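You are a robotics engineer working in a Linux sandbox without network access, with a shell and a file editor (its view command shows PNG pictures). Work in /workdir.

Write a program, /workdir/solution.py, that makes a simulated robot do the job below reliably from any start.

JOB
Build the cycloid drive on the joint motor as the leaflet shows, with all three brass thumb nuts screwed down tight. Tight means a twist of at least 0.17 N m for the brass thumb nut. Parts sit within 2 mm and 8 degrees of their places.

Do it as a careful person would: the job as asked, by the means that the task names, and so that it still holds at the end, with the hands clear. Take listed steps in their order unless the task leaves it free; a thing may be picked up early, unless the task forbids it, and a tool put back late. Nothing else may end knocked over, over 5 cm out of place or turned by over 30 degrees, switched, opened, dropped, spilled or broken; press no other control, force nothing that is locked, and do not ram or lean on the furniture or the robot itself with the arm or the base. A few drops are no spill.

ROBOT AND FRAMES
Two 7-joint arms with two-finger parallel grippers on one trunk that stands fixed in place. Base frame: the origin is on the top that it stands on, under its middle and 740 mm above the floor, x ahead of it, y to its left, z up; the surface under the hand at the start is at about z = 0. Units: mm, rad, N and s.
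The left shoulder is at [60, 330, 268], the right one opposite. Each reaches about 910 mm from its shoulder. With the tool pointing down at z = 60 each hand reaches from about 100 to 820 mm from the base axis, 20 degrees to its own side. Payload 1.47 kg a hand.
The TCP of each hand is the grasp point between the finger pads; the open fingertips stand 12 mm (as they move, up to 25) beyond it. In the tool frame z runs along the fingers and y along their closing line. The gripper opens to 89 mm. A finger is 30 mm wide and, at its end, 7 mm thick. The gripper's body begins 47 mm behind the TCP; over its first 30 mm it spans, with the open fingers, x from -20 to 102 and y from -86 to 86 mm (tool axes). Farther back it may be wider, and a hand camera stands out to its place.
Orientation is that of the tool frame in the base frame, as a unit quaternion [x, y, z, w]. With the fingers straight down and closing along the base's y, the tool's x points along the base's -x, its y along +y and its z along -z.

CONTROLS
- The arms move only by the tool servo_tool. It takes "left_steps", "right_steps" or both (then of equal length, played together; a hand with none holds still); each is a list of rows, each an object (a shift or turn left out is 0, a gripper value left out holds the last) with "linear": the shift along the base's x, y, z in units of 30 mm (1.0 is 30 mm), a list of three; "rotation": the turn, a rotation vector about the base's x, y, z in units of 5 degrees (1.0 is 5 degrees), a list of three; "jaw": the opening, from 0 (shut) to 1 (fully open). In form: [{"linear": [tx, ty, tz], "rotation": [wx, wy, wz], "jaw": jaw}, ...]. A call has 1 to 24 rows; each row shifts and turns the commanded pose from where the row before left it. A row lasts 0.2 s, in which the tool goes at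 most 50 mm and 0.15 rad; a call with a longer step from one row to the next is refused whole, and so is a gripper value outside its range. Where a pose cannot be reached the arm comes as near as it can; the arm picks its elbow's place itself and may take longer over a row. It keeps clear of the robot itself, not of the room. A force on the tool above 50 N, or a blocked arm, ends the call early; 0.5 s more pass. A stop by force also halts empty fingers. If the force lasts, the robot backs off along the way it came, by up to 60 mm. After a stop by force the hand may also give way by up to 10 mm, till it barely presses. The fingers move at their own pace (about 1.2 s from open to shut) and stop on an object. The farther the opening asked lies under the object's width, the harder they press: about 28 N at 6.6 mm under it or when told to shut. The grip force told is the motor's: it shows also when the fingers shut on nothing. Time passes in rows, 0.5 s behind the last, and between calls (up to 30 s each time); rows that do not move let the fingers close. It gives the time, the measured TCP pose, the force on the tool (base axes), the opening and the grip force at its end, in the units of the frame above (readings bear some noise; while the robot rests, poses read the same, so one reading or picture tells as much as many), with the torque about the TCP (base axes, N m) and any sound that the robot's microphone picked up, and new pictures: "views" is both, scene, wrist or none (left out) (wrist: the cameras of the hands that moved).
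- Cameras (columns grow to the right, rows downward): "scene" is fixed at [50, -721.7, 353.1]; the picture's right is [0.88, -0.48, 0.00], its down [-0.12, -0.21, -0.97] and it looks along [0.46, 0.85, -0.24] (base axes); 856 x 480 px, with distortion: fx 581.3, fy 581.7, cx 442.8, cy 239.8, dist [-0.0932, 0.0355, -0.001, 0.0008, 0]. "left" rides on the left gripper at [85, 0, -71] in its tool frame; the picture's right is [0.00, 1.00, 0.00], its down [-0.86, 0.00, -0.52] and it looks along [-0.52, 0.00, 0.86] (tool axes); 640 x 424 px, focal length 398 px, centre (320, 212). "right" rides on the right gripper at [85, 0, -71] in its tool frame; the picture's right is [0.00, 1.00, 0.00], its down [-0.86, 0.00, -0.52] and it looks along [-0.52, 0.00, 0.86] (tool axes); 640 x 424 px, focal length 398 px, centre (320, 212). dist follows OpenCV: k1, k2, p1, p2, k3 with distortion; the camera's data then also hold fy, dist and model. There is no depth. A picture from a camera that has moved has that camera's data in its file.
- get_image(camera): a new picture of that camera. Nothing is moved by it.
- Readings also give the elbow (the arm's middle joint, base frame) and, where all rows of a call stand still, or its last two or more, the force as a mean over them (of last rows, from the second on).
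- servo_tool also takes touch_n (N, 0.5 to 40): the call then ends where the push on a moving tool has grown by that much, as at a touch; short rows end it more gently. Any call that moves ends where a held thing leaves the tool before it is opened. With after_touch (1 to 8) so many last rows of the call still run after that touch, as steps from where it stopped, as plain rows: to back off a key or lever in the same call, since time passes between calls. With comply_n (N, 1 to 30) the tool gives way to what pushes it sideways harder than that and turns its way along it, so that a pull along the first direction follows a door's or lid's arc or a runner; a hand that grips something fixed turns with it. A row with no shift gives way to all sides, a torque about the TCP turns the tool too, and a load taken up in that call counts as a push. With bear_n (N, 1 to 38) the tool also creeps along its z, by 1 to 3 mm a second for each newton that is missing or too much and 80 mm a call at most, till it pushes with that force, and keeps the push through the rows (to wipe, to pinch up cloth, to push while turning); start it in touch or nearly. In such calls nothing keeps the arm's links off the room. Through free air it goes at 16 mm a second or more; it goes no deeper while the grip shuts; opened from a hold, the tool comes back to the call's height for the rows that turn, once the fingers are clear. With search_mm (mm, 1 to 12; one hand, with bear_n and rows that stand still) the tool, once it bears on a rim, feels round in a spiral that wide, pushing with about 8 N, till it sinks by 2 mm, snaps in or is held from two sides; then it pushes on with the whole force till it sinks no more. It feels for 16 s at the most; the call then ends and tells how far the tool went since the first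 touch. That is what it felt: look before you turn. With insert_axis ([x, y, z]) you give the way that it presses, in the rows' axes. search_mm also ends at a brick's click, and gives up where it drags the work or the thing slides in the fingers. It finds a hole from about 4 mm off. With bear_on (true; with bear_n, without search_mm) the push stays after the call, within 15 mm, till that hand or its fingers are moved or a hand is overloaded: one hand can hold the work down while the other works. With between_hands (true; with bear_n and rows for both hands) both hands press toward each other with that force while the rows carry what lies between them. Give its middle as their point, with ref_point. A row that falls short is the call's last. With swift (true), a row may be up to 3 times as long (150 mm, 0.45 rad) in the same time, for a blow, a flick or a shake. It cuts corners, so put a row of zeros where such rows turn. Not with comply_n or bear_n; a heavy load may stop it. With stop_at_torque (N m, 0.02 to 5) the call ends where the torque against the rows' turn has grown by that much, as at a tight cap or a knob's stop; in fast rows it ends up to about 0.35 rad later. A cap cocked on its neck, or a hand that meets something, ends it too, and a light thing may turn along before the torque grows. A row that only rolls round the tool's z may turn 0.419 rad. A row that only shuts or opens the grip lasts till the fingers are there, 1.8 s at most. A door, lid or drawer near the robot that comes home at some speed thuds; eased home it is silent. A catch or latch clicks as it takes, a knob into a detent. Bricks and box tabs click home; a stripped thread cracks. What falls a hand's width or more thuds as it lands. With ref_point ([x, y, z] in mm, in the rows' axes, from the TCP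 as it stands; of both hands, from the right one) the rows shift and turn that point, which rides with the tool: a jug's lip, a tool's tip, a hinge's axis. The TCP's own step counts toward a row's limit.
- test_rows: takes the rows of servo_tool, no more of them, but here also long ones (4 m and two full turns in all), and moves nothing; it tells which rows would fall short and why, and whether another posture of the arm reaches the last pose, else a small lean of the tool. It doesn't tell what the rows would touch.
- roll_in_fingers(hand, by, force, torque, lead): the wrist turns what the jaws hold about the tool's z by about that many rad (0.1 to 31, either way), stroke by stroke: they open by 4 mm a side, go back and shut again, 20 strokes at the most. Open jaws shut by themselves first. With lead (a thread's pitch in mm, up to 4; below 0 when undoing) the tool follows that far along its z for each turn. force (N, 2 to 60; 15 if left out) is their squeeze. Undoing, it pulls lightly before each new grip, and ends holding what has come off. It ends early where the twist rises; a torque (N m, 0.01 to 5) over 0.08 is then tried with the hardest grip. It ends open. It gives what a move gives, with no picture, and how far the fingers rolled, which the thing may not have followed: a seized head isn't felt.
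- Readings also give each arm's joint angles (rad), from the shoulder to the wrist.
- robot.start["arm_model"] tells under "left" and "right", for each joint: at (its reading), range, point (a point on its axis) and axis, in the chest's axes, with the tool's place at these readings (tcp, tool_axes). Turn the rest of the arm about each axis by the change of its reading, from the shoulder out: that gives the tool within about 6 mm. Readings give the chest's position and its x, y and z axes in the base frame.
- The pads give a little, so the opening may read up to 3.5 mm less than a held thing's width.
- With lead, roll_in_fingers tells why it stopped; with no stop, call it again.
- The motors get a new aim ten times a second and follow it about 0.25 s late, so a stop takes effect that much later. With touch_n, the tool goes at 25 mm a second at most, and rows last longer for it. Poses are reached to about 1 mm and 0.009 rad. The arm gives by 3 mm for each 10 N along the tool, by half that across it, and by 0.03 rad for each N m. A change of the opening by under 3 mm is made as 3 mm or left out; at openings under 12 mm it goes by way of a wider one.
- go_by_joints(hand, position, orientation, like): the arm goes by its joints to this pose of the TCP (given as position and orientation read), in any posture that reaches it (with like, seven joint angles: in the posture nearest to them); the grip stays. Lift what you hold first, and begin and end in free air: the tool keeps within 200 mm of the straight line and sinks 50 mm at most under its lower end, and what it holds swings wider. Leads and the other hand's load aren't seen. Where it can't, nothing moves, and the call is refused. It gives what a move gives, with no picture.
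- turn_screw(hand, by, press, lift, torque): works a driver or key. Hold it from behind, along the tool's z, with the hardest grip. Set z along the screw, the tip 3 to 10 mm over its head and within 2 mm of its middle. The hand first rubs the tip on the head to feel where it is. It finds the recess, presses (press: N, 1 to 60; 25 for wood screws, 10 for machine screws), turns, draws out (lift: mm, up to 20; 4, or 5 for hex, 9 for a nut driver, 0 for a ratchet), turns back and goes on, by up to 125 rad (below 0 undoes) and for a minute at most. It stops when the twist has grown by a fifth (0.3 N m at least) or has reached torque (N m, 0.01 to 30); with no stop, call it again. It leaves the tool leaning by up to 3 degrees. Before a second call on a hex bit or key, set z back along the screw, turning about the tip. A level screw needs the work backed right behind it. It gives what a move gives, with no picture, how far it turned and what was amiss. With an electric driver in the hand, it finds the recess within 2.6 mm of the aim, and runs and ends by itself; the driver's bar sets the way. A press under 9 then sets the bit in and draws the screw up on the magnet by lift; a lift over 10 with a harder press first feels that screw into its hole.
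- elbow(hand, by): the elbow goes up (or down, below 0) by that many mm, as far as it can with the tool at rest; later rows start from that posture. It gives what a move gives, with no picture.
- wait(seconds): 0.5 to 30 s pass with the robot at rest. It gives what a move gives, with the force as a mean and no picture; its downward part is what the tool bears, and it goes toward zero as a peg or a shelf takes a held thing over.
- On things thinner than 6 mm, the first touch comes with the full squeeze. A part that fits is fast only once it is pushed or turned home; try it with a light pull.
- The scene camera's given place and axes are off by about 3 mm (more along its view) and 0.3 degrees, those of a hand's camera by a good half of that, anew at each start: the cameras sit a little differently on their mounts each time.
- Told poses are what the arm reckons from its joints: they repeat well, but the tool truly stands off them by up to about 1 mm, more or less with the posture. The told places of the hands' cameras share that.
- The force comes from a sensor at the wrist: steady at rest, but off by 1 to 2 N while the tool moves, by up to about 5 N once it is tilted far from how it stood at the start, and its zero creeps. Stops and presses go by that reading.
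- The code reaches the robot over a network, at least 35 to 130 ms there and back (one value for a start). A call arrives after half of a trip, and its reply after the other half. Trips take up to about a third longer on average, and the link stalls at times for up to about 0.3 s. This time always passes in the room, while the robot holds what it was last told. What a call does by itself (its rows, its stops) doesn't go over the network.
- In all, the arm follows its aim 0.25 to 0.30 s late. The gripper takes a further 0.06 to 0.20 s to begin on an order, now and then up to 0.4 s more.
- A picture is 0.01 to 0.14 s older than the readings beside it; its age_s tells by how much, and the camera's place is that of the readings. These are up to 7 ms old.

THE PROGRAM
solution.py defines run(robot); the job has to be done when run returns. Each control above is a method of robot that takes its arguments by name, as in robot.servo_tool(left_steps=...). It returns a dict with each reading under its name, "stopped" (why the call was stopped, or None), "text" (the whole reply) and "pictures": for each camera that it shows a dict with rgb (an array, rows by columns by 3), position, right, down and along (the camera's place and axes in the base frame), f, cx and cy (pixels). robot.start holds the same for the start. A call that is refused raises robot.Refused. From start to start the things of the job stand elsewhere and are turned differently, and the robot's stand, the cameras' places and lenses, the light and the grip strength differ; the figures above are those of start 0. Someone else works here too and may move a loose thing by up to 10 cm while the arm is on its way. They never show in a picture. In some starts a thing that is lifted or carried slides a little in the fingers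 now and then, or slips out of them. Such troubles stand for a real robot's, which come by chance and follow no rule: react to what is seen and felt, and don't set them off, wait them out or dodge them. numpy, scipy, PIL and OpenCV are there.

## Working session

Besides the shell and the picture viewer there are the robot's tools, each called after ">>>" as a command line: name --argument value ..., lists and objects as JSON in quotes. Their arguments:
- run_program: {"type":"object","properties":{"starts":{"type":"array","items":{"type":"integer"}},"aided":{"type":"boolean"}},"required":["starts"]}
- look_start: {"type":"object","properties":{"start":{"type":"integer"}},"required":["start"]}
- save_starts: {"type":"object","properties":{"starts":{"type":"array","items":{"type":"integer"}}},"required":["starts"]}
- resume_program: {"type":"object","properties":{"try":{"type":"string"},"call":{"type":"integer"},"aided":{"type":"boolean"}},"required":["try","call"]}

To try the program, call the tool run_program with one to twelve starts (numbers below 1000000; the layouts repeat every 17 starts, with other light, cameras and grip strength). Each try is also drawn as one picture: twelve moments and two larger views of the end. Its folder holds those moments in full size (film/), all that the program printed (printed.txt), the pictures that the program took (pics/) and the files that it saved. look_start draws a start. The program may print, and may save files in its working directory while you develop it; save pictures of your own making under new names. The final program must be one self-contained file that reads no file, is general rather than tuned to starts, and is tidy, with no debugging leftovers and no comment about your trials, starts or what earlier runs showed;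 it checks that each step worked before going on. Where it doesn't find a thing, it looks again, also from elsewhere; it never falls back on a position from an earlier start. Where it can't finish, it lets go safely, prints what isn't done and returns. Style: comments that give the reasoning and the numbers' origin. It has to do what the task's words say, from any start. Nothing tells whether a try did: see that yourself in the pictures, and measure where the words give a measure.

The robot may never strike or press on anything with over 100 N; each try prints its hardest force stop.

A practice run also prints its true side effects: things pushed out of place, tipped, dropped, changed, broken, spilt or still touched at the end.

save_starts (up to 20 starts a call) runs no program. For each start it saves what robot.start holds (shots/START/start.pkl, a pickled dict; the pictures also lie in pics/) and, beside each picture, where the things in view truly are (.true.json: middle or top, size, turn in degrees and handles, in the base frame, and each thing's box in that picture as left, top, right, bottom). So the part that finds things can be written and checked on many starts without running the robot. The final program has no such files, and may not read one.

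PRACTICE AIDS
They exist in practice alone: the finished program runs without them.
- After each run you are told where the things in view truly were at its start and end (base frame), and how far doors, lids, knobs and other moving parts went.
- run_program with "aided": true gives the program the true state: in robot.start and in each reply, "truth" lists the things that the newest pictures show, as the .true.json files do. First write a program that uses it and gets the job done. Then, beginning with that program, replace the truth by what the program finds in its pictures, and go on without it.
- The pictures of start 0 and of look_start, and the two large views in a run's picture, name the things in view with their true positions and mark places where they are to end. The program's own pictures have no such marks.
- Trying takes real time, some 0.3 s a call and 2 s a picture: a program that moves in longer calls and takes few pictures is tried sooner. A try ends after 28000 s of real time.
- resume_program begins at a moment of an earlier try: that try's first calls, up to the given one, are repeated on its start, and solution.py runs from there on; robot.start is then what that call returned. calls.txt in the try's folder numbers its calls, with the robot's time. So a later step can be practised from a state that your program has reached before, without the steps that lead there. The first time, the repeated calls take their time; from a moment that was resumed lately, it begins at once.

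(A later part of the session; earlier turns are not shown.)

```bash
cd /workdir/dev; cat p1_base.py p2_view.py p3_shapes.py
```

```text
"""Builds the cycloid drive on the joint motor, in the leaflet's order.

The hand cameras survey the table and are calibrated on the motor. Each part is looked at from close by, gripped,
measured in the fingers, lowered by touch and checked in a picture. Lengths are in mm, angles in rad; the sizes of the
parts and of the gripper were measured in the hand cameras' pictures.
"""
from collections import namedtuple

import cv2
import numpy as np
from scipy.spatial.transform import Rotation

TURN = 2 * np.pi


class Trouble(Exception):
    """A step went wrong in a way that the program can't mend."""


def unit(angle):
    return np.stack([np.cos(angle), np.sin(angle)], -1)


def bearing(vector):
    return np.arctan2(vector[1], vector[0])


def wrap(angle, period=TURN):
    return (angle + period / 2) % period - period / 2


def spin(vector):
    return Rotation.from_rotvec(vector).as_matrix()


def lattice(*axes):
    return np.stack(np.meshgrid(*axes, indexing='ij'), -1)


def placed(points, pose):
    """Points of a thing that stands at pose (x, y, z, yaw), in the frame of that pose."""
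    return points @ spin([0, 0, pose[3]]).T + pose[:3]


def drum(x, y, radius, bottom, top):
    """Points round an upright cylinder."""
    angle, z = lattice(np.arange(16) * TURN / 16, np.linspace(bottom, top, 8)).reshape(-1, 2).T
    return np.c_[[x, y] + radius * unit(angle), z]


# ---------------------------------------------------------------- the robot's build

SHOULDER = {'left': np.array([60., 330.]), 'right': np.array([60., -330.])}
FULL_OPENING = 89.

# Upright cylinders (x, y, radius, bottom, top): the arms' feet, columns and shoulders, the trunk and its bracket.
ROBOT = [(*at, *size) for at in SHOULDER.values() for size in ((64, 0, 12), (50, 0, 200), (70, 200, 340))] \
    + [(0, 0, 47, 0, 60), (0, 0, 40, 60, 400), (45, 0, 30, 75, 115)]

# The hand frame is the tool frame turned over: x points to the camera's side and z up the wrist.
FLIP = np.diag([1., -1., -1.])
# Boxes (x0, x1, y0, y1, z0, z1) in the hand frame. A finger's count y from its pad and z from its tip.
FINGER = [(-15, 15, 0, 7, 0, 20), (-15, 15, 0, 12.5, 20, 43), (-16, 16, 0, 28, 43, 63), (-18, 18, 0, 44, 63, 95)]
BODY = [(-25, 32, -54, 54, 43, 150), (-56, -25, -35, 35, 78, 118), (30, 103, -24, 24, 59, 85),
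        (103, 116, -24, 24, 70, 97), (-40, 40, -40, 40, 150, 280)]


def tip_reach(opening):
    """How far the fingertips stand beyond the TCP; the fingers swing back as they open."""
    return np.interp(opening, [30, 45, 60, 89], [25.1, 23.7, 21, 12.3])


def finger_boxes(opening):
    return [(x0, x1, *sorted(side * (opening / 2 + np.array([y0, y1]))), z0 - tip_reach(opening), z1 - tip_reach(opening))
            for x0, x1, y0, y1, z0, z1 in FINGER for side in (-1, 1)]


def hand_points(opening):
    """Points on the hand's surface: close together on the fingers, which pass between pins, sparse elsewhere."""
    points = []
    for box in finger_boxes(opening) + BODY:
        low, high = np.array(box[::2], float), np.array(box[1::2], float)
        counts = np.ceil((high - low) / ([3.5, 3.5, 10] if low[2] < 10 else 18)).astype(int) + 1
        block = lattice(*map(np.linspace, low, high, counts)).reshape(-1, 3)
        points.append(block[((block == low) | (block == high)).any(1)])
    return np.concatenate(points)


def attitude(yaw, lean=0.):
    """Hand axes with the camera on the side that yaw points to; a lean above 0 lifts that side."""
    return spin([0, 0, yaw]) @ spin([0, -lean, 0])


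# ---------------------------------------------------------------- pictures

class View:
    """A picture of a hand camera, scaled so that the grey table reads 1 in all three colours."""

    def __init__(self, picture, place, axes, opening, mount):
        rgb = picture['rgb'].astype(np.float32)
        plain = (np.ptp(rgb, axis=2) < .25 * rgb.max(2)) & (rgb.min(2) > 30)
        grey = np.median(rgb[plain][::7], 0) if plain.mean() > .02 else rgb.mean() + 1
        self.image = cv2.GaussianBlur(rgb / grey, (0, 0), .6)
        self.focal, self.centre = picture['f'], np.array([picture['cx'], picture['cy']]) - .5
        u, _, vt = np.linalg.svd(np.stack([picture[key] for key in ('right', 'down', 'along')], 1))
        self.told = np.array(picture['position'], float), u @ vt
        self.hand = place, axes
        self.remount(mount)
        self.free = np.zeros(rgb.shape[:2], np.uint8)
        self.free[3:-3, 3:-3] = 1
        for box in finger_boxes(opening)[:6]:
            self.block(place + lattice(box[:2], box[2:4], box[4:]).reshape(-1, 3) @ axes.T, self.free)

    def remount(self, mount):
        """mount: how far the camera is off its told place, in its own axes (mm, mrad)."""
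        self.eye = self.told[0] + self.told[1] @ mount[:3]
        self.axes = self.told[1] @ spin(mount[3:] / 1000)

    def in_hand(self):
        """Goes over to the hand frame, in which a held part stands still."""
        place, axes = self.hand
        self.eye, self.axes = (self.eye - place) @ axes, axes.T @ self.axes
        return self

    def project(self, points):
        seen = (points - self.eye) @ self.axes
        return seen[..., :2] / np.maximum(seen[..., 2:], 1.) * self.focal + self.centre

    def ground(self, pixels, z):
        rays = np.c_[(pixels - self.centre) / self.focal, np.ones(len(pixels))] @ self.axes.T
        return self.eye + rays * (z - self.eye[2]) / np.minimum(rays[:, 2:], -.05)

    def block(self, corners, mask):
        """Clears from the mask what lies behind the convex body with these corners."""
        corners = corners[(corners - self.eye) @ self.axes[:, 2] > 15]
        if len(corners) > 2:
            cv2.fillConvexPoly(mask, cv2.convexHull(self.project(corners).round().astype(np.int32)), 0)

    def warmth(self):
        """About 0.5 on bronze, brass and orange, 0 on grey, -0.5 on blue, whatever the shade."""
        return (self.image[..., 0] - self.image[..., 2]) / (self.image.sum(2) + .25)


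def sample(image, pixels):
    flat = pixels.reshape(-1, 2).astype(np.float32)
    rows = np.resize(flat, (len(flat) // 1024 + 1, 1024, 2))  # remap takes no very long rows
    values = cv2.remap(image, rows, None, cv2.INTER_LINEAR)
    return values.reshape(-1, *image.shape[2:])[:len(flat)].reshape(*pixels.shape[:-1], *image.shape[2:])


# ---------------------------------------------------------------- shapes, and fitting them to pictures

# How the inner side of an edge differs from the outer: weights of red, green and blue, and whether the sign is known.
WARM, BLUE, RED = (1, 0, -1, 1), (-1, 0, 1, 1), (1, -1, 0, 1)
DARK, LIGHT, STEEL = (-.33, -.33, -.33, 1), (.33, .33, .33, 1), (.33, .33, .33, 0)

PINS = 40 * unit(np.arange(8) * TURN / 8)
POSTS = 63 * unit(np.arange(3) * TURN / 3)
HUB_PINS = 21 * unit(np.arange(7) * TURN / 7)
ECCENTRIC = 3.


def edges(points, outward, look, along=None):
    """One row for each point of an edge: its place, the way out of the body, the edge's direction and its look."""
    outward = np.c_[outward, np.zeros(len(points))]
    along = np.cross([0, 0, 1], outward) if along is None else np.broadcast_to(along, points.shape)
    return np.c_[points, outward, along, np.tile(look, (len(points), 1))]


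def outline(curve, bottom, top, look, eye):
    """Silhouette of an upright body on an anticlockwise curve: its lower edge in front, its upper edge behind."""
    step = np.roll(curve, -1, 0) - np.roll(curve, 1, 0)
    outward = step[:, ::-1] * [1, -1] / np.linalg.norm(step, axis=1)[:, None]
    return edges(np.c_[curve, np.where(((eye[:2] - curve) * outward).sum(1) > 0, bottom, top)], outward, look)


def circle(radius, centre=(0, 0)):
    return centre + radius * unit(np.linspace(0, TURN, int(12 + 2.5 * radius), endpoint=False))


def ring(radius, z, look, eye, centre=(0, 0)):
    return outline(circle(radius, centre), z, z, look, eye)


def flanks(centre, radius, bottom, top, look, eye):
    """The two upright edges of a cylinder's silhouette."""
    to_eye = eye[:2] - centre
    distance = np.hypot(*to_eye)
    count = int((top - bottom) / 2.5 + 2) if distance > radius + .15 * (eye[2] - top) else 0
    outward = unit(bearing(to_eye) + np.repeat([-1, 1], count) * np.arccos(min(radius / distance, 1)))
    return edges(np.c_[centre + radius * outward, np.tile(np.linspace(bottom, top, count), 2)], outward, look, [0, 0, 1])


def unhidden(rows, eye, cylinders):
    """Those edge points that none of the upright cylinders (x, y, radius, bottom, top) hides."""
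    rows, (x, y, radius, bottom, top) = np.concatenate(rows), np.array(cylinders, float).T
    start = rows[:, None, :3] + .8 * rows[:, None, 3:6] + [0, 0, .1]
    ray, offset = eye - start, np.c_[x, y] - start[..., :2]
    enter, leave = np.maximum((bottom - start[..., 2]) / ray[..., 2], 0), (top - start[..., 2]) / ray[..., 2]
    nearest = np.clip((offset * ray[..., :2]).sum(2) / (ray[..., :2] ** 2).sum(2), enter, leave)
    miss = np.linalg.norm(offset - nearest[..., None] * ray[..., :2], axis=2)
    return rows[~((leave > enter) & (miss < radius)).any(1)]


def motor_shape(eye):
    side = np.c_[np.full(28, 75.), np.linspace(-71, 71, 28)]
    plate = np.concatenate([side @ spin([0, 0, k * TURN / 4])[:2, :2].T for k in range(4)])
    deck = outline(circle(72), 38, 45.3, LIGHT, eye)
    behind = deck[:, :3] + (deck[:, :3] - eye) * (4 - deck[:, 2:3]) / (deck[:, 2:3] - eye[2])
    beyond = abs(behind[:, :2]).max(1) - 75
    deck[beyond > 0, 9:] = STEEL
    rows = [outline(plate, 0, 4, DARK, eye), deck[abs(beyond) > 3]]
    rows += [flanks(pin, 3, 48, 59, STEEL, eye) for pin in PINS] + [flanks(post, 6, 48, 67, STEEL, eye) for post in POSTS]
    return unhidden(rows, eye, [(0, 0, 72, 38, 45.3), (0, 0, 9, 46, 77)] + [(*pin, 3, 46, 63) for pin in PINS]
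                    + [(*post, 6, 46, 71) for post in POSTS] + [(*post, 3, 71, 89) for post in POSTS])


def cam_shape(eye):
    return unhidden([outline(circle(6.4), 46, 60, STEEL, eye), flanks((0, 0), 6.4, 48, 58, STEEL, eye)], eye, [(0, 0, 5, 46, 60)])


def roller_shape(eye):
    return np.r_[outline(circle(7), .8, 13.2, WARM, eye), flanks((0, 0), 7, 2, 12, WARM, eye)]


def nut_shape(eye):
    return np.r_[outline(circle(11.6), 4, 13, WARM, eye), flanks((0, 0), 11.6, 5, 12, WARM, eye)]


def seal_shape(inner, outer, z, look, eye):
    return np.r_[ring(outer, z, look, eye), outline(circle(inner)[::-1], z, z, look, eye)]


def small_bearing_shape(eye):
    return np.r_[seal_shape(8, 9.6, 14, RED, eye), outline(circle(10.9), .3, 13.7, STEEL, eye)]


def large_bearing_shape(eye):
    return np.r_[seal_shape(14.2, 16.3, 10, BLUE, eye), outline(circle(18.4), .3, 9.7, STEEL, eye)]


def lobes():
    """The cycloid that runs round eight rollers of radius 7 on the pin circle, with a lobe along x."""
    angle = np.linspace(0, TURN, 140, endpoint=False)
    path = 40 * unit(angle) + ECCENTRIC * unit(8 * angle)
    normal = 40 * unit(angle) + 8 * ECCENTRIC * unit(8 * angle)
    return path - 7.4 * normal / np.linalg.norm(normal, axis=1)[:, None]


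def disc_shape(eye):
    return unhidden([outline(lobes(), 0, 8, WARM, eye), ring(14.8, 18, STEEL, eye)], eye, [(0, 0, 14.8, 8, 18)])


def hub_shape(eye):
    rows = [ring(27, 21, STEEL, eye), ring(12, 50, STEEL, eye), flanks((0, 0), 12, 24, 47, STEEL, eye)]
    for pin in HUB_PINS:
        tip = outline(circle(2.5, pin), 0, 16, STEEL, eye)
        rows += [flanks(pin, 2.5, 1, 15, STEEL, eye), tip[tip[:, 2] == 0]]
    return unhidden(rows, eye, [(0, 0, 27, 16, 21), (0, 0, 12, 21, 50)])


def cover_shape(eye):
    along = np.linspace(28, 61, 14)
    edge = np.c_[along, COVER_ARM[0] + (63 - along) * COVER_ARM[1]]
    arm = np.r_[edge * [1, -1], [63, 0] + COVER_ARM[0] * unit(np.linspace(-1.4, 1.4, 13)), edge[::-1]]
    rows = [outline(arm @ spin([0, 0, k * TURN / 3])[:2, :2].T, 0, 6, BLUE, eye)[1:-1] for k in range(3)]
    return unhidden(rows + [ring(24.3, 18, STEEL, eye)], eye, [(0, 0, 24.3, 0, 18)])


COVER_ARM = (10, .17)


def sighted(view, shape, pose):
    """The shape's edge points that the view shows: place on the thing, pixel, outward normal in the picture, look."""
    rows = shape((view.eye - pose[:3]) @ spin([0, 0, pose[3]]))
    pixels, out, ahead = (view.project(placed(rows[:, :3] + shift, pose)) for shift in (0, .2 * rows[:, 3:6], .2 * rows[:, 6:9]))
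    normals = (ahead - pixels)[:, ::-1] * [1, -1]
    normals *= np.sign((normals * (out - pixels)).sum(1))[:, None] / (np.linalg.norm(normals, axis=1)[:, None] + 1e-9)
    shown = (sample(view.free, pixels + 3 * normals) > 0) & (sample(view.free, pixels - 3 * normals) > 0)
    return rows[shown, :3], pixels[shown], normals[shown], rows[shown, 9:]


def contrast(view, pixels, normals, looks, gap=1.):
    """How well the step across each pixel fits its look. The last axis but one of pixels runs over the edge points."""
    step = ((sample(view.image, pixels - gap * normals) - sample(view.image, pixels + gap * normals)) * looks[:, :3]).sum(-1)
    return np.where(looks[:, 3] > 0, step, abs(step))


def nearest_edges(view, pixels, normals, looks, reach):
    """Distance along the normals to the best edge within reach (px), and its strength; 0 where there is none."""
    offsets = np.arange(-reach - .5, reach + .6, .5)
    steps = contrast(view, pixels + offsets[:, None, None] * normals, normals, looks)
    best = steps.argmax(0)
    middle = np.clip(best, 1, len(offsets) - 2)
    before, peak, after = (steps[middle + k, np.arange(len(best))] for k in (-1, 0, 1))
    shift = offsets[middle] + .25 * np.clip((before - after) / np.minimum(before - 2 * peak + after, -1e-6), -1, 1)
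    return shift, np.where(best == middle, peak, 0)


FAINT = .02  # the least step that counts as an edge: a few times the grain of a blurred picture


def search(view, shape, pose, reach, yaws=(0,), step=1.):
    """The pose within reach (mm) sideways and among these turns at which the shape's edges show best."""
    side = np.arange(-reach, reach + step / 2, step)
    shifts, found = lattice(side, side, [0]).reshape(-1, 1, 3), []
    gap = max(1.5, .7 * step * view.focal / np.linalg.norm(view.eye - pose[:3]))
    for yaw in yaws:
        turned = pose + [0, 0, 0, yaw]
        points, _, normals, looks = sighted(view, shape, turned)
        steps = contrast(view, view.project(placed(points, turned) + shifts), normals, looks, gap)
        scores = np.tanh(steps / (5 * FAINT)).sum(1) / (len(points) + 10)
        found.append((scores.max(), *(turned + [*shifts[scores.argmax(), 0], 0])))
    return np.array(max(found)[1:])


def settle(views, shape, values, spread, arrange, reaches):
    """Robust least squares on the edges. arrange(values) sets the views up and gives the pose; spread is the prior.

    Blur makes a body look a little larger or smaller all round. That swell is fitted too, or it would pass for nearness.
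    """
    first = values = np.r_[values, 0.]
    prior = np.r_[spread, .7] ** -2.
    for reach in reaches:
        pose = arrange(values[:-1])
        sights = [sighted(view, shape, pose) for view in views]
        shift, strength = np.concatenate([nearest_edges(view, *sight[1:], reach) for view, sight in zip(views, sights)], 1)
        shift -= values[-1]
        slopes = []
        for nudge in np.diag(np.minimum(spread, .01)):
            pose = arrange(values[:-1] + nudge)
            slopes.append(np.concatenate([((view.project(placed(points, pose)) - pixels) * normals).sum(1)
                                          for view, (points, pixels, normals, _) in zip(views, sights)]) / nudge.sum())
        slopes = np.array(slopes + [np.ones(len(shift))])
        # Neighbouring points err alike, so they count as fewer than they are.
        weight = np.clip(strength / FAINT - 1, 0, 2) / (1 + (shift / (.35 * reach)) ** 2) * 2 / np.sqrt(len(shift) + 4)
        values = values + np.linalg.solve((slopes * weight) @ slopes.T + np.diag(prior),
                                          (slopes * weight) @ shift + (first - values) * prior)
    arrange(values[:-1])
    return values[:-1], ((strength > 2 * FAINT) & (abs(shift) < 1.2)).sum() / (len(shift) + 5)


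def fit(views, shape, pose, spread=(3, 3, .01, .05), reaches=(4, 4, 3, 3, 2, 2, 2)):
    """The pose at which the shape lies on its edges, and the share of the edges that bear it out."""
    return settle(views, shape, pose, np.array(spread, float), lambda values: values, reaches)


def calibrate(views, motor):
    """The motor's pose and the camera's true mount, from views all round the motor."""
    def arrange(values):
        for view in views:
            view.remount(values[4:])
        return values[:4]

    spread = np.array([10, 10, .001, .1, 2, 2, 2, 3, 3, 3])
    values, share = settle(views, motor_shape, np.r_[motor, np.zeros(6)], spread, arrange, (16, 12, 9, 7, 5, 4, 3, 3, 2, 2, 2, 2))
    return values[:4], values[4:], share


def find_cam(views, motor):
    """The direction in which the cam stands off the motor's axis, in the motor's frame."""
    def pose(angle):
        return np.r_[placed(np.r_[ECCENTRIC * unit(angle[0]), 0], motor), 0]

    tries = [settle(views, cam_shape, np.array([angle]), np.array([.5]), pose, (3, 3, 2, 2)) for angle in np.arange(12) * TURN / 12]
    return max(tries, key=lambda result: result[1])[0][0]


# shape: its edges; solids: cylinders that hold it; width: where it is gripped; tips: the fingertips' height on it;
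# period: the turn after which it looks the same; entry and seat: the height of its underside where it first has to
# fit and where it rests.
Kind = namedtuple('Kind', 'shape solids width tips period entry seat')
COVER_SOLIDS = [(0, 0, 24.5, 0, 18)] + [(*(post * at / 63), radius, 0, 6) for post in POSTS
                                        for at, radius in ((32, 16), (48, 13.5), (63, 10.5))]
KINDS = {
    'roller': Kind(roller_shape, [(0, 0, 7, 0, 14)], 14, 2.5, 0, 63, 46),
    'small bearing': Kind(small_bearing_shape, [(0, 0, 11, 0, 14)], 22, 3, 0, 60, 46),
    'disc': Kind(disc_shape, [(0, 0, 36, 0, 8), (0, 0, 15, 0, 18)], 30, 10, TURN / 7, 60, 46),
    'hub': Kind(hub_shape, [(0, 0, 27, 0, 21), (0, 0, 12, 0, 50)], 24, 30, TURN / 7, 64, 48),
    'large bearing': Kind(large_bearing_shape, [(0, 0, 18.5, 0, 10)], 37, 2, 0, 98, 69),
    'cover': Kind(cover_shape, COVER_SOLIDS, 49, 8.5, TURN / 3, 89, 71),
    'nut': Kind(nut_shape, [(0, 0, 12, 0, 13)], 23.5, 3, 0, 89, 82.3),
}
MOTOR_SOLIDS = [(0, 0, 75, 0, 4), (0, 0, 72, 0, 46), (0, 0, 9.5, 46, 60), (0, 0, 3, 46, 77)] \
    + [(x, y, 25, 0, 7) for x in (-58, 58) for y in (-58, 58)] + [(*pin, 3, 46, 63) for pin in PINS] \
    + [(*post, radius, 46, top) for post in POSTS for radius, top in ((6, 71), (3, 89))]


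def solids_at(solids, pose):
    solids = np.array(solids, float)
    base = placed(solids[:, [0, 1, 3]], pose)
    return np.c_[base[:, :2], solids[:, 2], base[:, 2], solids[:, 4] + pose[2]]


def locate(view, name, pose, reach, spread=(3, 3, .01, .05), swing=0.):
    """Searches for a part round this pose, turned by up to swing, and fits it. Gives its pose and the edges' share."""
    kind = KINDS[name]
    yaws = np.linspace(-swing, swing, 2 * int(swing / .05) + 1) if kind.period else [0]
    return fit([view], kind.shape, search(view, kind.shape, pose, reach, yaws), spread)
```

```bash
cd /workdir/dev; cat p4_survey.py p5_arm.py
```

```text
# ---------------------------------------------------------------- finding things on the table

CELL = 2.
TABLE = lattice(np.arange(20, 760, CELL), np.arange(-540, 640, CELL))
LEAFLET_SLOPE = np.tan(np.radians(64))


def flatten(view, layer, z):
    """The layer as seen from above on the level z, on the cells of TABLE."""
    return sample(layer.astype(np.float32), view.project(np.dstack([TABLE, np.full(TABLE.shape[:2], z)])))


def annulus(inner, outer, order=0):
    steps = np.arange(-int(outer / CELL) - 1, int(outer / CELL) + 2) * CELL
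    offset = steps[:, None] + 1j * steps
    weight = np.clip(np.minimum(abs(offset) - inner, outer - abs(offset)) / CELL + .5, 0, 1)
    return weight / weight.sum() * np.exp(1j * order * np.angle(offset))


def ring_mean(flat, inner, outer):
    return cv2.filter2D(flat, -1, annulus(inner, outer).real)


def roundness(view, radius, z):
    """Near 1 where a circle of edges, light or dark, runs round a cell."""
    along_x, along_y = np.gradient(flatten(view, np.log(view.image.mean(2) + .1), z))
    doubled = (along_x + 1j * along_y) ** 2 / (along_x ** 2 + along_y ** 2 + .03 ** 2)
    kernel = annulus(radius - 1, radius + 1, 2)
    return cv2.filter2D(doubled.real, -1, kernel.real) + cv2.filter2D(doubled.imag, -1, kernel.imag)


def best_cell(scores, masks):
    """The cell with the best mean over the views that show it; lone views count less."""
    slack = np.ones((3, 3), np.uint8)  # the views agree to about one cell
    total = sum(cv2.dilate(score, slack) * mask for score, mask in zip(scores, masks))
    mean = cv2.GaussianBlur(total / (sum(masks) + .5), (0, 0), 1)
    return TABLE.reshape(-1, 2)[mean.argmax()], mean.max()


def find_motor(views):
    """The motor shows as a round deck over a black plate."""
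    scores = [roundness(view, 72, 45) + ring_mean(flatten(view, view.image.mean(2) < .35, 4), 70, 90) for view in views]
    return best_cell(scores, [ring_mean(flatten(view, view.free, 45), 0, 72) ** 2 for view in views])


def find_leaflet(views, motor):
    """Pose of the middle of the leaflet's front edge, by its two lower rows: pictures with blank paper between."""
    marks = np.array([(100, 30, 1), (100, 50, 1), (-75, 45, .5), (-120, 45, .5), (-97, 22, .5), (-97, 65, .5),
                      (175, 45, -1), (20, 45, -1), (-25, 45, -1), (-170, 45, -1)]
                     + [(across, 115, 1) for across in (-150, -50, 50, 150)]
                     + [(across, 125, -1) for across in (-195, -100, -8, 107)])  # across, height, inked or blank
    points = np.c_[marks[:, 1] / LEAFLET_SLOPE, marks[:, :2]]
    yaws = np.radians(np.arange(-12, 13, 2))
    places = lattice(np.arange(160, 320, 4), np.arange(-200, 200, 4), [0]).reshape(-1, 1, 1, 3) + [*motor[:2], 0]
    points = places + np.array([placed(points, [0, 0, 0, yaw]) for yaw in yaws])
    ink = seen = 0
    for view in views:
        mask = view.free.copy()
        view.block(drum(*motor[:2], 110, 0, 50), mask)
        darkest = view.image.min(2)
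        paper = cv2.morphologyEx(darkest, cv2.MORPH_CLOSE, np.ones((91, 91)))
        layer = cv2.GaussianBlur(np.clip(2 * (1 - darkest / (paper + .01)), 0, 1), (0, 0), 4)
        both = sample(np.dstack([layer * mask, mask]).astype(np.float32), view.project(points))
        ink, seen = ink + both[..., 0], seen + both[..., 1]
    score = ((ink + .1) / (seen + .3)) @ marks[:, 2] / 8
    i, j = np.unravel_index(score.argmax(), score.shape)
    return np.r_[places[i, 0, 0], yaws[j]], score.max()


def leaflet_points(pose):
    """The leaflet is an A3 sheet, 420 mm wide, that leans back over its own foot to a height of 265 mm."""
    across, z, back = lattice(np.linspace(-214, 214, 15), np.linspace(0, 265, 12), [0, 1]).reshape(-1, 3).T
    return placed(np.c_[np.where(back, 195 - z * 60 / 265, z / LEAFLET_SLOPE - 3), across, z], pose)


def open_table(view, motor, leaflet):
    """Mask of the pixels that show the table with nothing fixed in front of it."""
    mask = view.free.copy()
    plate = placed(lattice([-76, 76], [-76, 76], [0, 4]).reshape(-1, 3), motor)
    for body in [plate, drum(*motor[:2], 74, 0, 46), drum(*motor[:2], 72, 46, 98), leaflet_points(leaflet)] \
            + [drum(*cylinder) for cylinder in ROBOT]:
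        view.block(body, mask)
    return mask


def coloured_patches(view, mask):
    """(name, x, y, yaw) of each whole warm or blue patch, told apart by its cross-section in mm2."""
    warmth, rim = view.warmth(), cv2.erode(mask, np.ones((3, 3), np.uint8)) == 0
    for colour, sizes in ((warmth > .2, (('roller', 100, 330), ('nut', 330, 800), ('disc', 1800, 5000))),
                          (warmth < -.25, (('cover', 2500, 8000),))):
        patches = cv2.morphologyEx(colour.astype(np.uint8), cv2.MORPH_CLOSE, np.ones((3, 3), np.uint8)) * mask
        for contour in cv2.findContours(patches, cv2.RETR_EXTERNAL, cv2.CHAIN_APPROX_NONE)[0]:
            if len(contour) < 12 or rim[contour[:, 0, 1], contour[:, 0, 0]].mean() > .15:
                continue
            whole = contour if len(sizes) == 1 else cv2.convexHull(contour)  # the hull bridges glare on metal
            filled = cv2.drawContours(np.zeros_like(mask), [whole], 0, 1, -1)
            points = view.ground(np.argwhere(filled)[:, ::-1], 6)
            size = ((points - view.eye) @ view.axes[:, 2]) ** 3
            middle = np.average(points, 0, size)
            area = (size / np.linalg.norm(points - view.eye, axis=1)).sum() / view.focal ** 2
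            spokes = ((points[:, :2] - middle[:2]) @ [1, 1j]) ** 3 @ size
            for name, least, most in sizes:
                if least < area <= most and patches[filled > 0].mean() > .45:
                    yield name, *middle[:2], np.angle(spokes) / 3


def seal(view, look, radius, z):
    """How much more of its colour the ring of a bearing's seal has than the steel inside and outside it."""
    flat = flatten(view, view.image @ np.float32(look[:3]) / (view.image.sum(2) + .5), z)
    steel = np.maximum(ring_mean(flat, 0, radius - 3), ring_mean(flat, radius + 3, radius + 6))
    return ring_mean(flat, radius - 1, radius + 1) - steel


STEEL_SCORES = {
    'hub': lambda view: roundness(view, 27, 21) + roundness(view, 12, 50),
    'large bearing': lambda view: roundness(view, 18.5, 7) + roundness(view, 12, 10) + 5 * seal(view, BLUE, 15.2, 10),
    'small bearing': lambda view: roundness(view, 11, 9) + roundness(view, 6.5, 14) + 5 * seal(view, RED, 8.8, 14),
}


class Part:
    def __init__(self, name, pose):
        self.name, self.pose, self.kind = name, np.array(pose, float), KINDS[name]

    def solids(self):
        return solids_at(self.kind.solids, self.pose)


def find_parts(views, masks, wanted, zone):
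    """The likeliest places within the zone (a mask of TABLE's cells) for as many parts of each name as wanted."""
    parts, zone = [], zone.copy()

    def accept(name, x, y, yaw=0.):
        parts.append(Part(name, [x, y, 0, yaw]))
        for *centre, radius, _, _ in parts[-1].solids():
            zone[np.linalg.norm(TABLE - centre, axis=2) < radius + 7] = False

    patches = [patch for view, mask in zip(views, masks) for patch in coloured_patches(view, mask)]
    for name in ('cover', 'disc', 'nut', 'roller'):
        votes = np.array([patch[1:] for patch in patches if patch[0] == name]).reshape(-1, 3)
        for _ in range(wanted[name]):
            cells = ((votes[:, :2] - TABLE[0, 0]) / CELL).round()
            votes = votes[sample(zone.astype(np.uint8), cells[:, ::-1]) > 0]
            if len(votes):
                near = np.linalg.norm(votes[:, None, :2] - votes[:, :2], axis=2) < 10
                group = votes[near[near.sum(1).argmax()]]
                accept(name, *np.median(group[:, :2], 0), bearing(unit(3 * group[:, 2]).sum(0)) / 3)
    for name, score in STEEL_SCORES.items():
        if wanted[name]:
            _, _, radius, _, top = KINDS[name].solids[0]
            shown = [(ring_mean(flatten(view, mask, top), 0, radius) > .9) * zone.astype(np.float32) for view, mask in zip(views, masks)]
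            place, quality = best_cell([score(view) for view in views], shown)
            if quality > .4:
                accept(name, *place)
    return parts


# ---------------------------------------------------------------- moving an arm

class Arm:
    """One arm. A pose is (x, y, z, yaw, lean) of its hand frame, with the yaw not wrapped: joint 7 has its ends."""

    def __init__(self, robot, side):
        self.robot, self.side, self.shoulder = robot, side, SHOULDER[side]
        self.mount, self.motor = np.zeros(6), None
        self.read(robot.start)
        self.aim = self.place, self.axes

    def read(self, reply):
        self.reply = reply
        self.place = np.array(reply[self.side + '_position'], float)
        self.axes = Rotation.from_quat(reply[self.side + '_orientation']).as_matrix() @ FLIP
        self.opening = reply[self.side + '_gripper_width']
        return reply['stopped']

    def call(self, control, **arguments):
        """A control that moves the arm by itself, after which rows count from where the tool stands."""
        stopped = self.read(control(**arguments))
        self.aim = self.place, self.axes
        return stopped

    def outward(self, place):
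        """The yaw that puts the camera on the far side from the shoulder: the middle of joint 7's range."""
        return bearing(place[:2] - self.shoulder)

    def pose(self):
        place, axes = self.aim
        roll = self.reply[self.side + '_joint angles'][6] * (1 if self.side == 'left' else -1)
        about = self.outward(place) + roll
        return np.r_[place, about + wrap(bearing(axes[:, 1]) - TURN / 4 - about), np.arctan2(axes[2, 0], axes[2, 2])]

    def arc(self, start, goal, step=40., turn=.13):
        """Poses from start to goal that swing round the shoulder, so that the arm never folds up on the way."""
        first, last = (np.r_[np.hypot(*(pose[:2] - self.shoulder)), self.outward(pose), pose[2:]] for pose in (start, goal))
        change = last - first
        length = np.linalg.norm(change[:3] * [1, max(first[0], last[0]), 1])
        count = int(np.ceil(max(length / step, np.hypot(*change[3:]) / turn, 1)))
        way = first + np.arange(1, count + 1)[:, None] / count * change
        return list(np.c_[self.shoulder + way[:, :1] * unit(way[:, 1]), way[:, 2:]])

    def through(self, stops, **steps):
        stops = [self.pose(), *stops]
        return [pose for start, goal in zip(stops, stops[1:]) for pose in self.arc(start, goal, **steps)]

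    def rows(self, frames):
        frames = [self.aim, *frames]
        return [{'linear': list((place - before) / 30),
                 'rotation': list(Rotation.from_matrix(axes @ turned.T).as_rotvec(degrees=True) / 5)}
                for (before, turned), (place, axes) in zip(frames, frames[1:])]

    def reaches(self, stops):
        for step in (80, 160, 400):  # test_rows takes 24 rows
            way = self.through(stops, step=step, turn=step / 200)
            if len(way) <= 24:
                rows = self.rows([(pose[:3], attitude(*pose[3:])) for pose in way])
                return 'every row is in reach' in self.robot.test_rows(**{self.side + '_steps': rows})['text']
        return False

    def play(self, frames, opening=None, **options):
        """Moves through (place, axes) frames. Gives why it stopped on the way, or None."""
        for first in range(0, len(frames), 24):
            rows = self.rows(frames[first:first + 24])
            if opening is not None:
                rows[0]['jaw'] = opening / FULL_OPENING
            stopped = self.read(self.robot.servo_tool(**{self.side + '_steps': rows}, **options))
            self.aim = frames[first + len(rows) - 1]
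            if stopped or np.linalg.norm(self.place - self.aim[0]) > 5:
                self.aim = self.place, self.axes
                return stopped or 'the arm fell short'
        return None

    def go(self, stops, opening=None, step=40., **options):
        return self.play([(pose[:3], attitude(*pose[3:])) for pose in self.through(stops, step=step)], opening, **options)

    def shift(self, by, turn=(0, 0, 0), step=20., **options):
        """A straight move from the commanded pose."""
        count = int(np.ceil(max(np.linalg.norm(by) / step, np.linalg.norm(turn) / .1, 1)))
        return self.play([(self.aim[0] + share * np.array(by), spin(share * np.array(turn)) @ self.aim[1])
                          for share in np.arange(1, count + 1) / count], **options)

    def home_in(self, goal):
        """The arm reaches poses in steps of about 1 mm and 0.01 rad. This takes the step that is nearest the goal."""
        for _ in range(3):
            off, turn = goal[:3] - self.place, Rotation.from_matrix(attitude(*goal[3:]) @ self.axes.T).as_rotvec()
            if abs(off[:2]).max() < .6 and abs(turn).max() < .007:
                return
            self.shift(np.round(off * .9), turn * (abs(turn) > .006))

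    def jaws(self, opening):
        self.read(self.robot.servo_tool(**{self.side + '_steps': [{'jaw': opening / FULL_OPENING}]}))

    def look(self):
        picture = self.robot.get_image(camera=self.side)['pictures'][self.side]
        return View(picture, self.place, self.axes, self.opening, self.mount)
```

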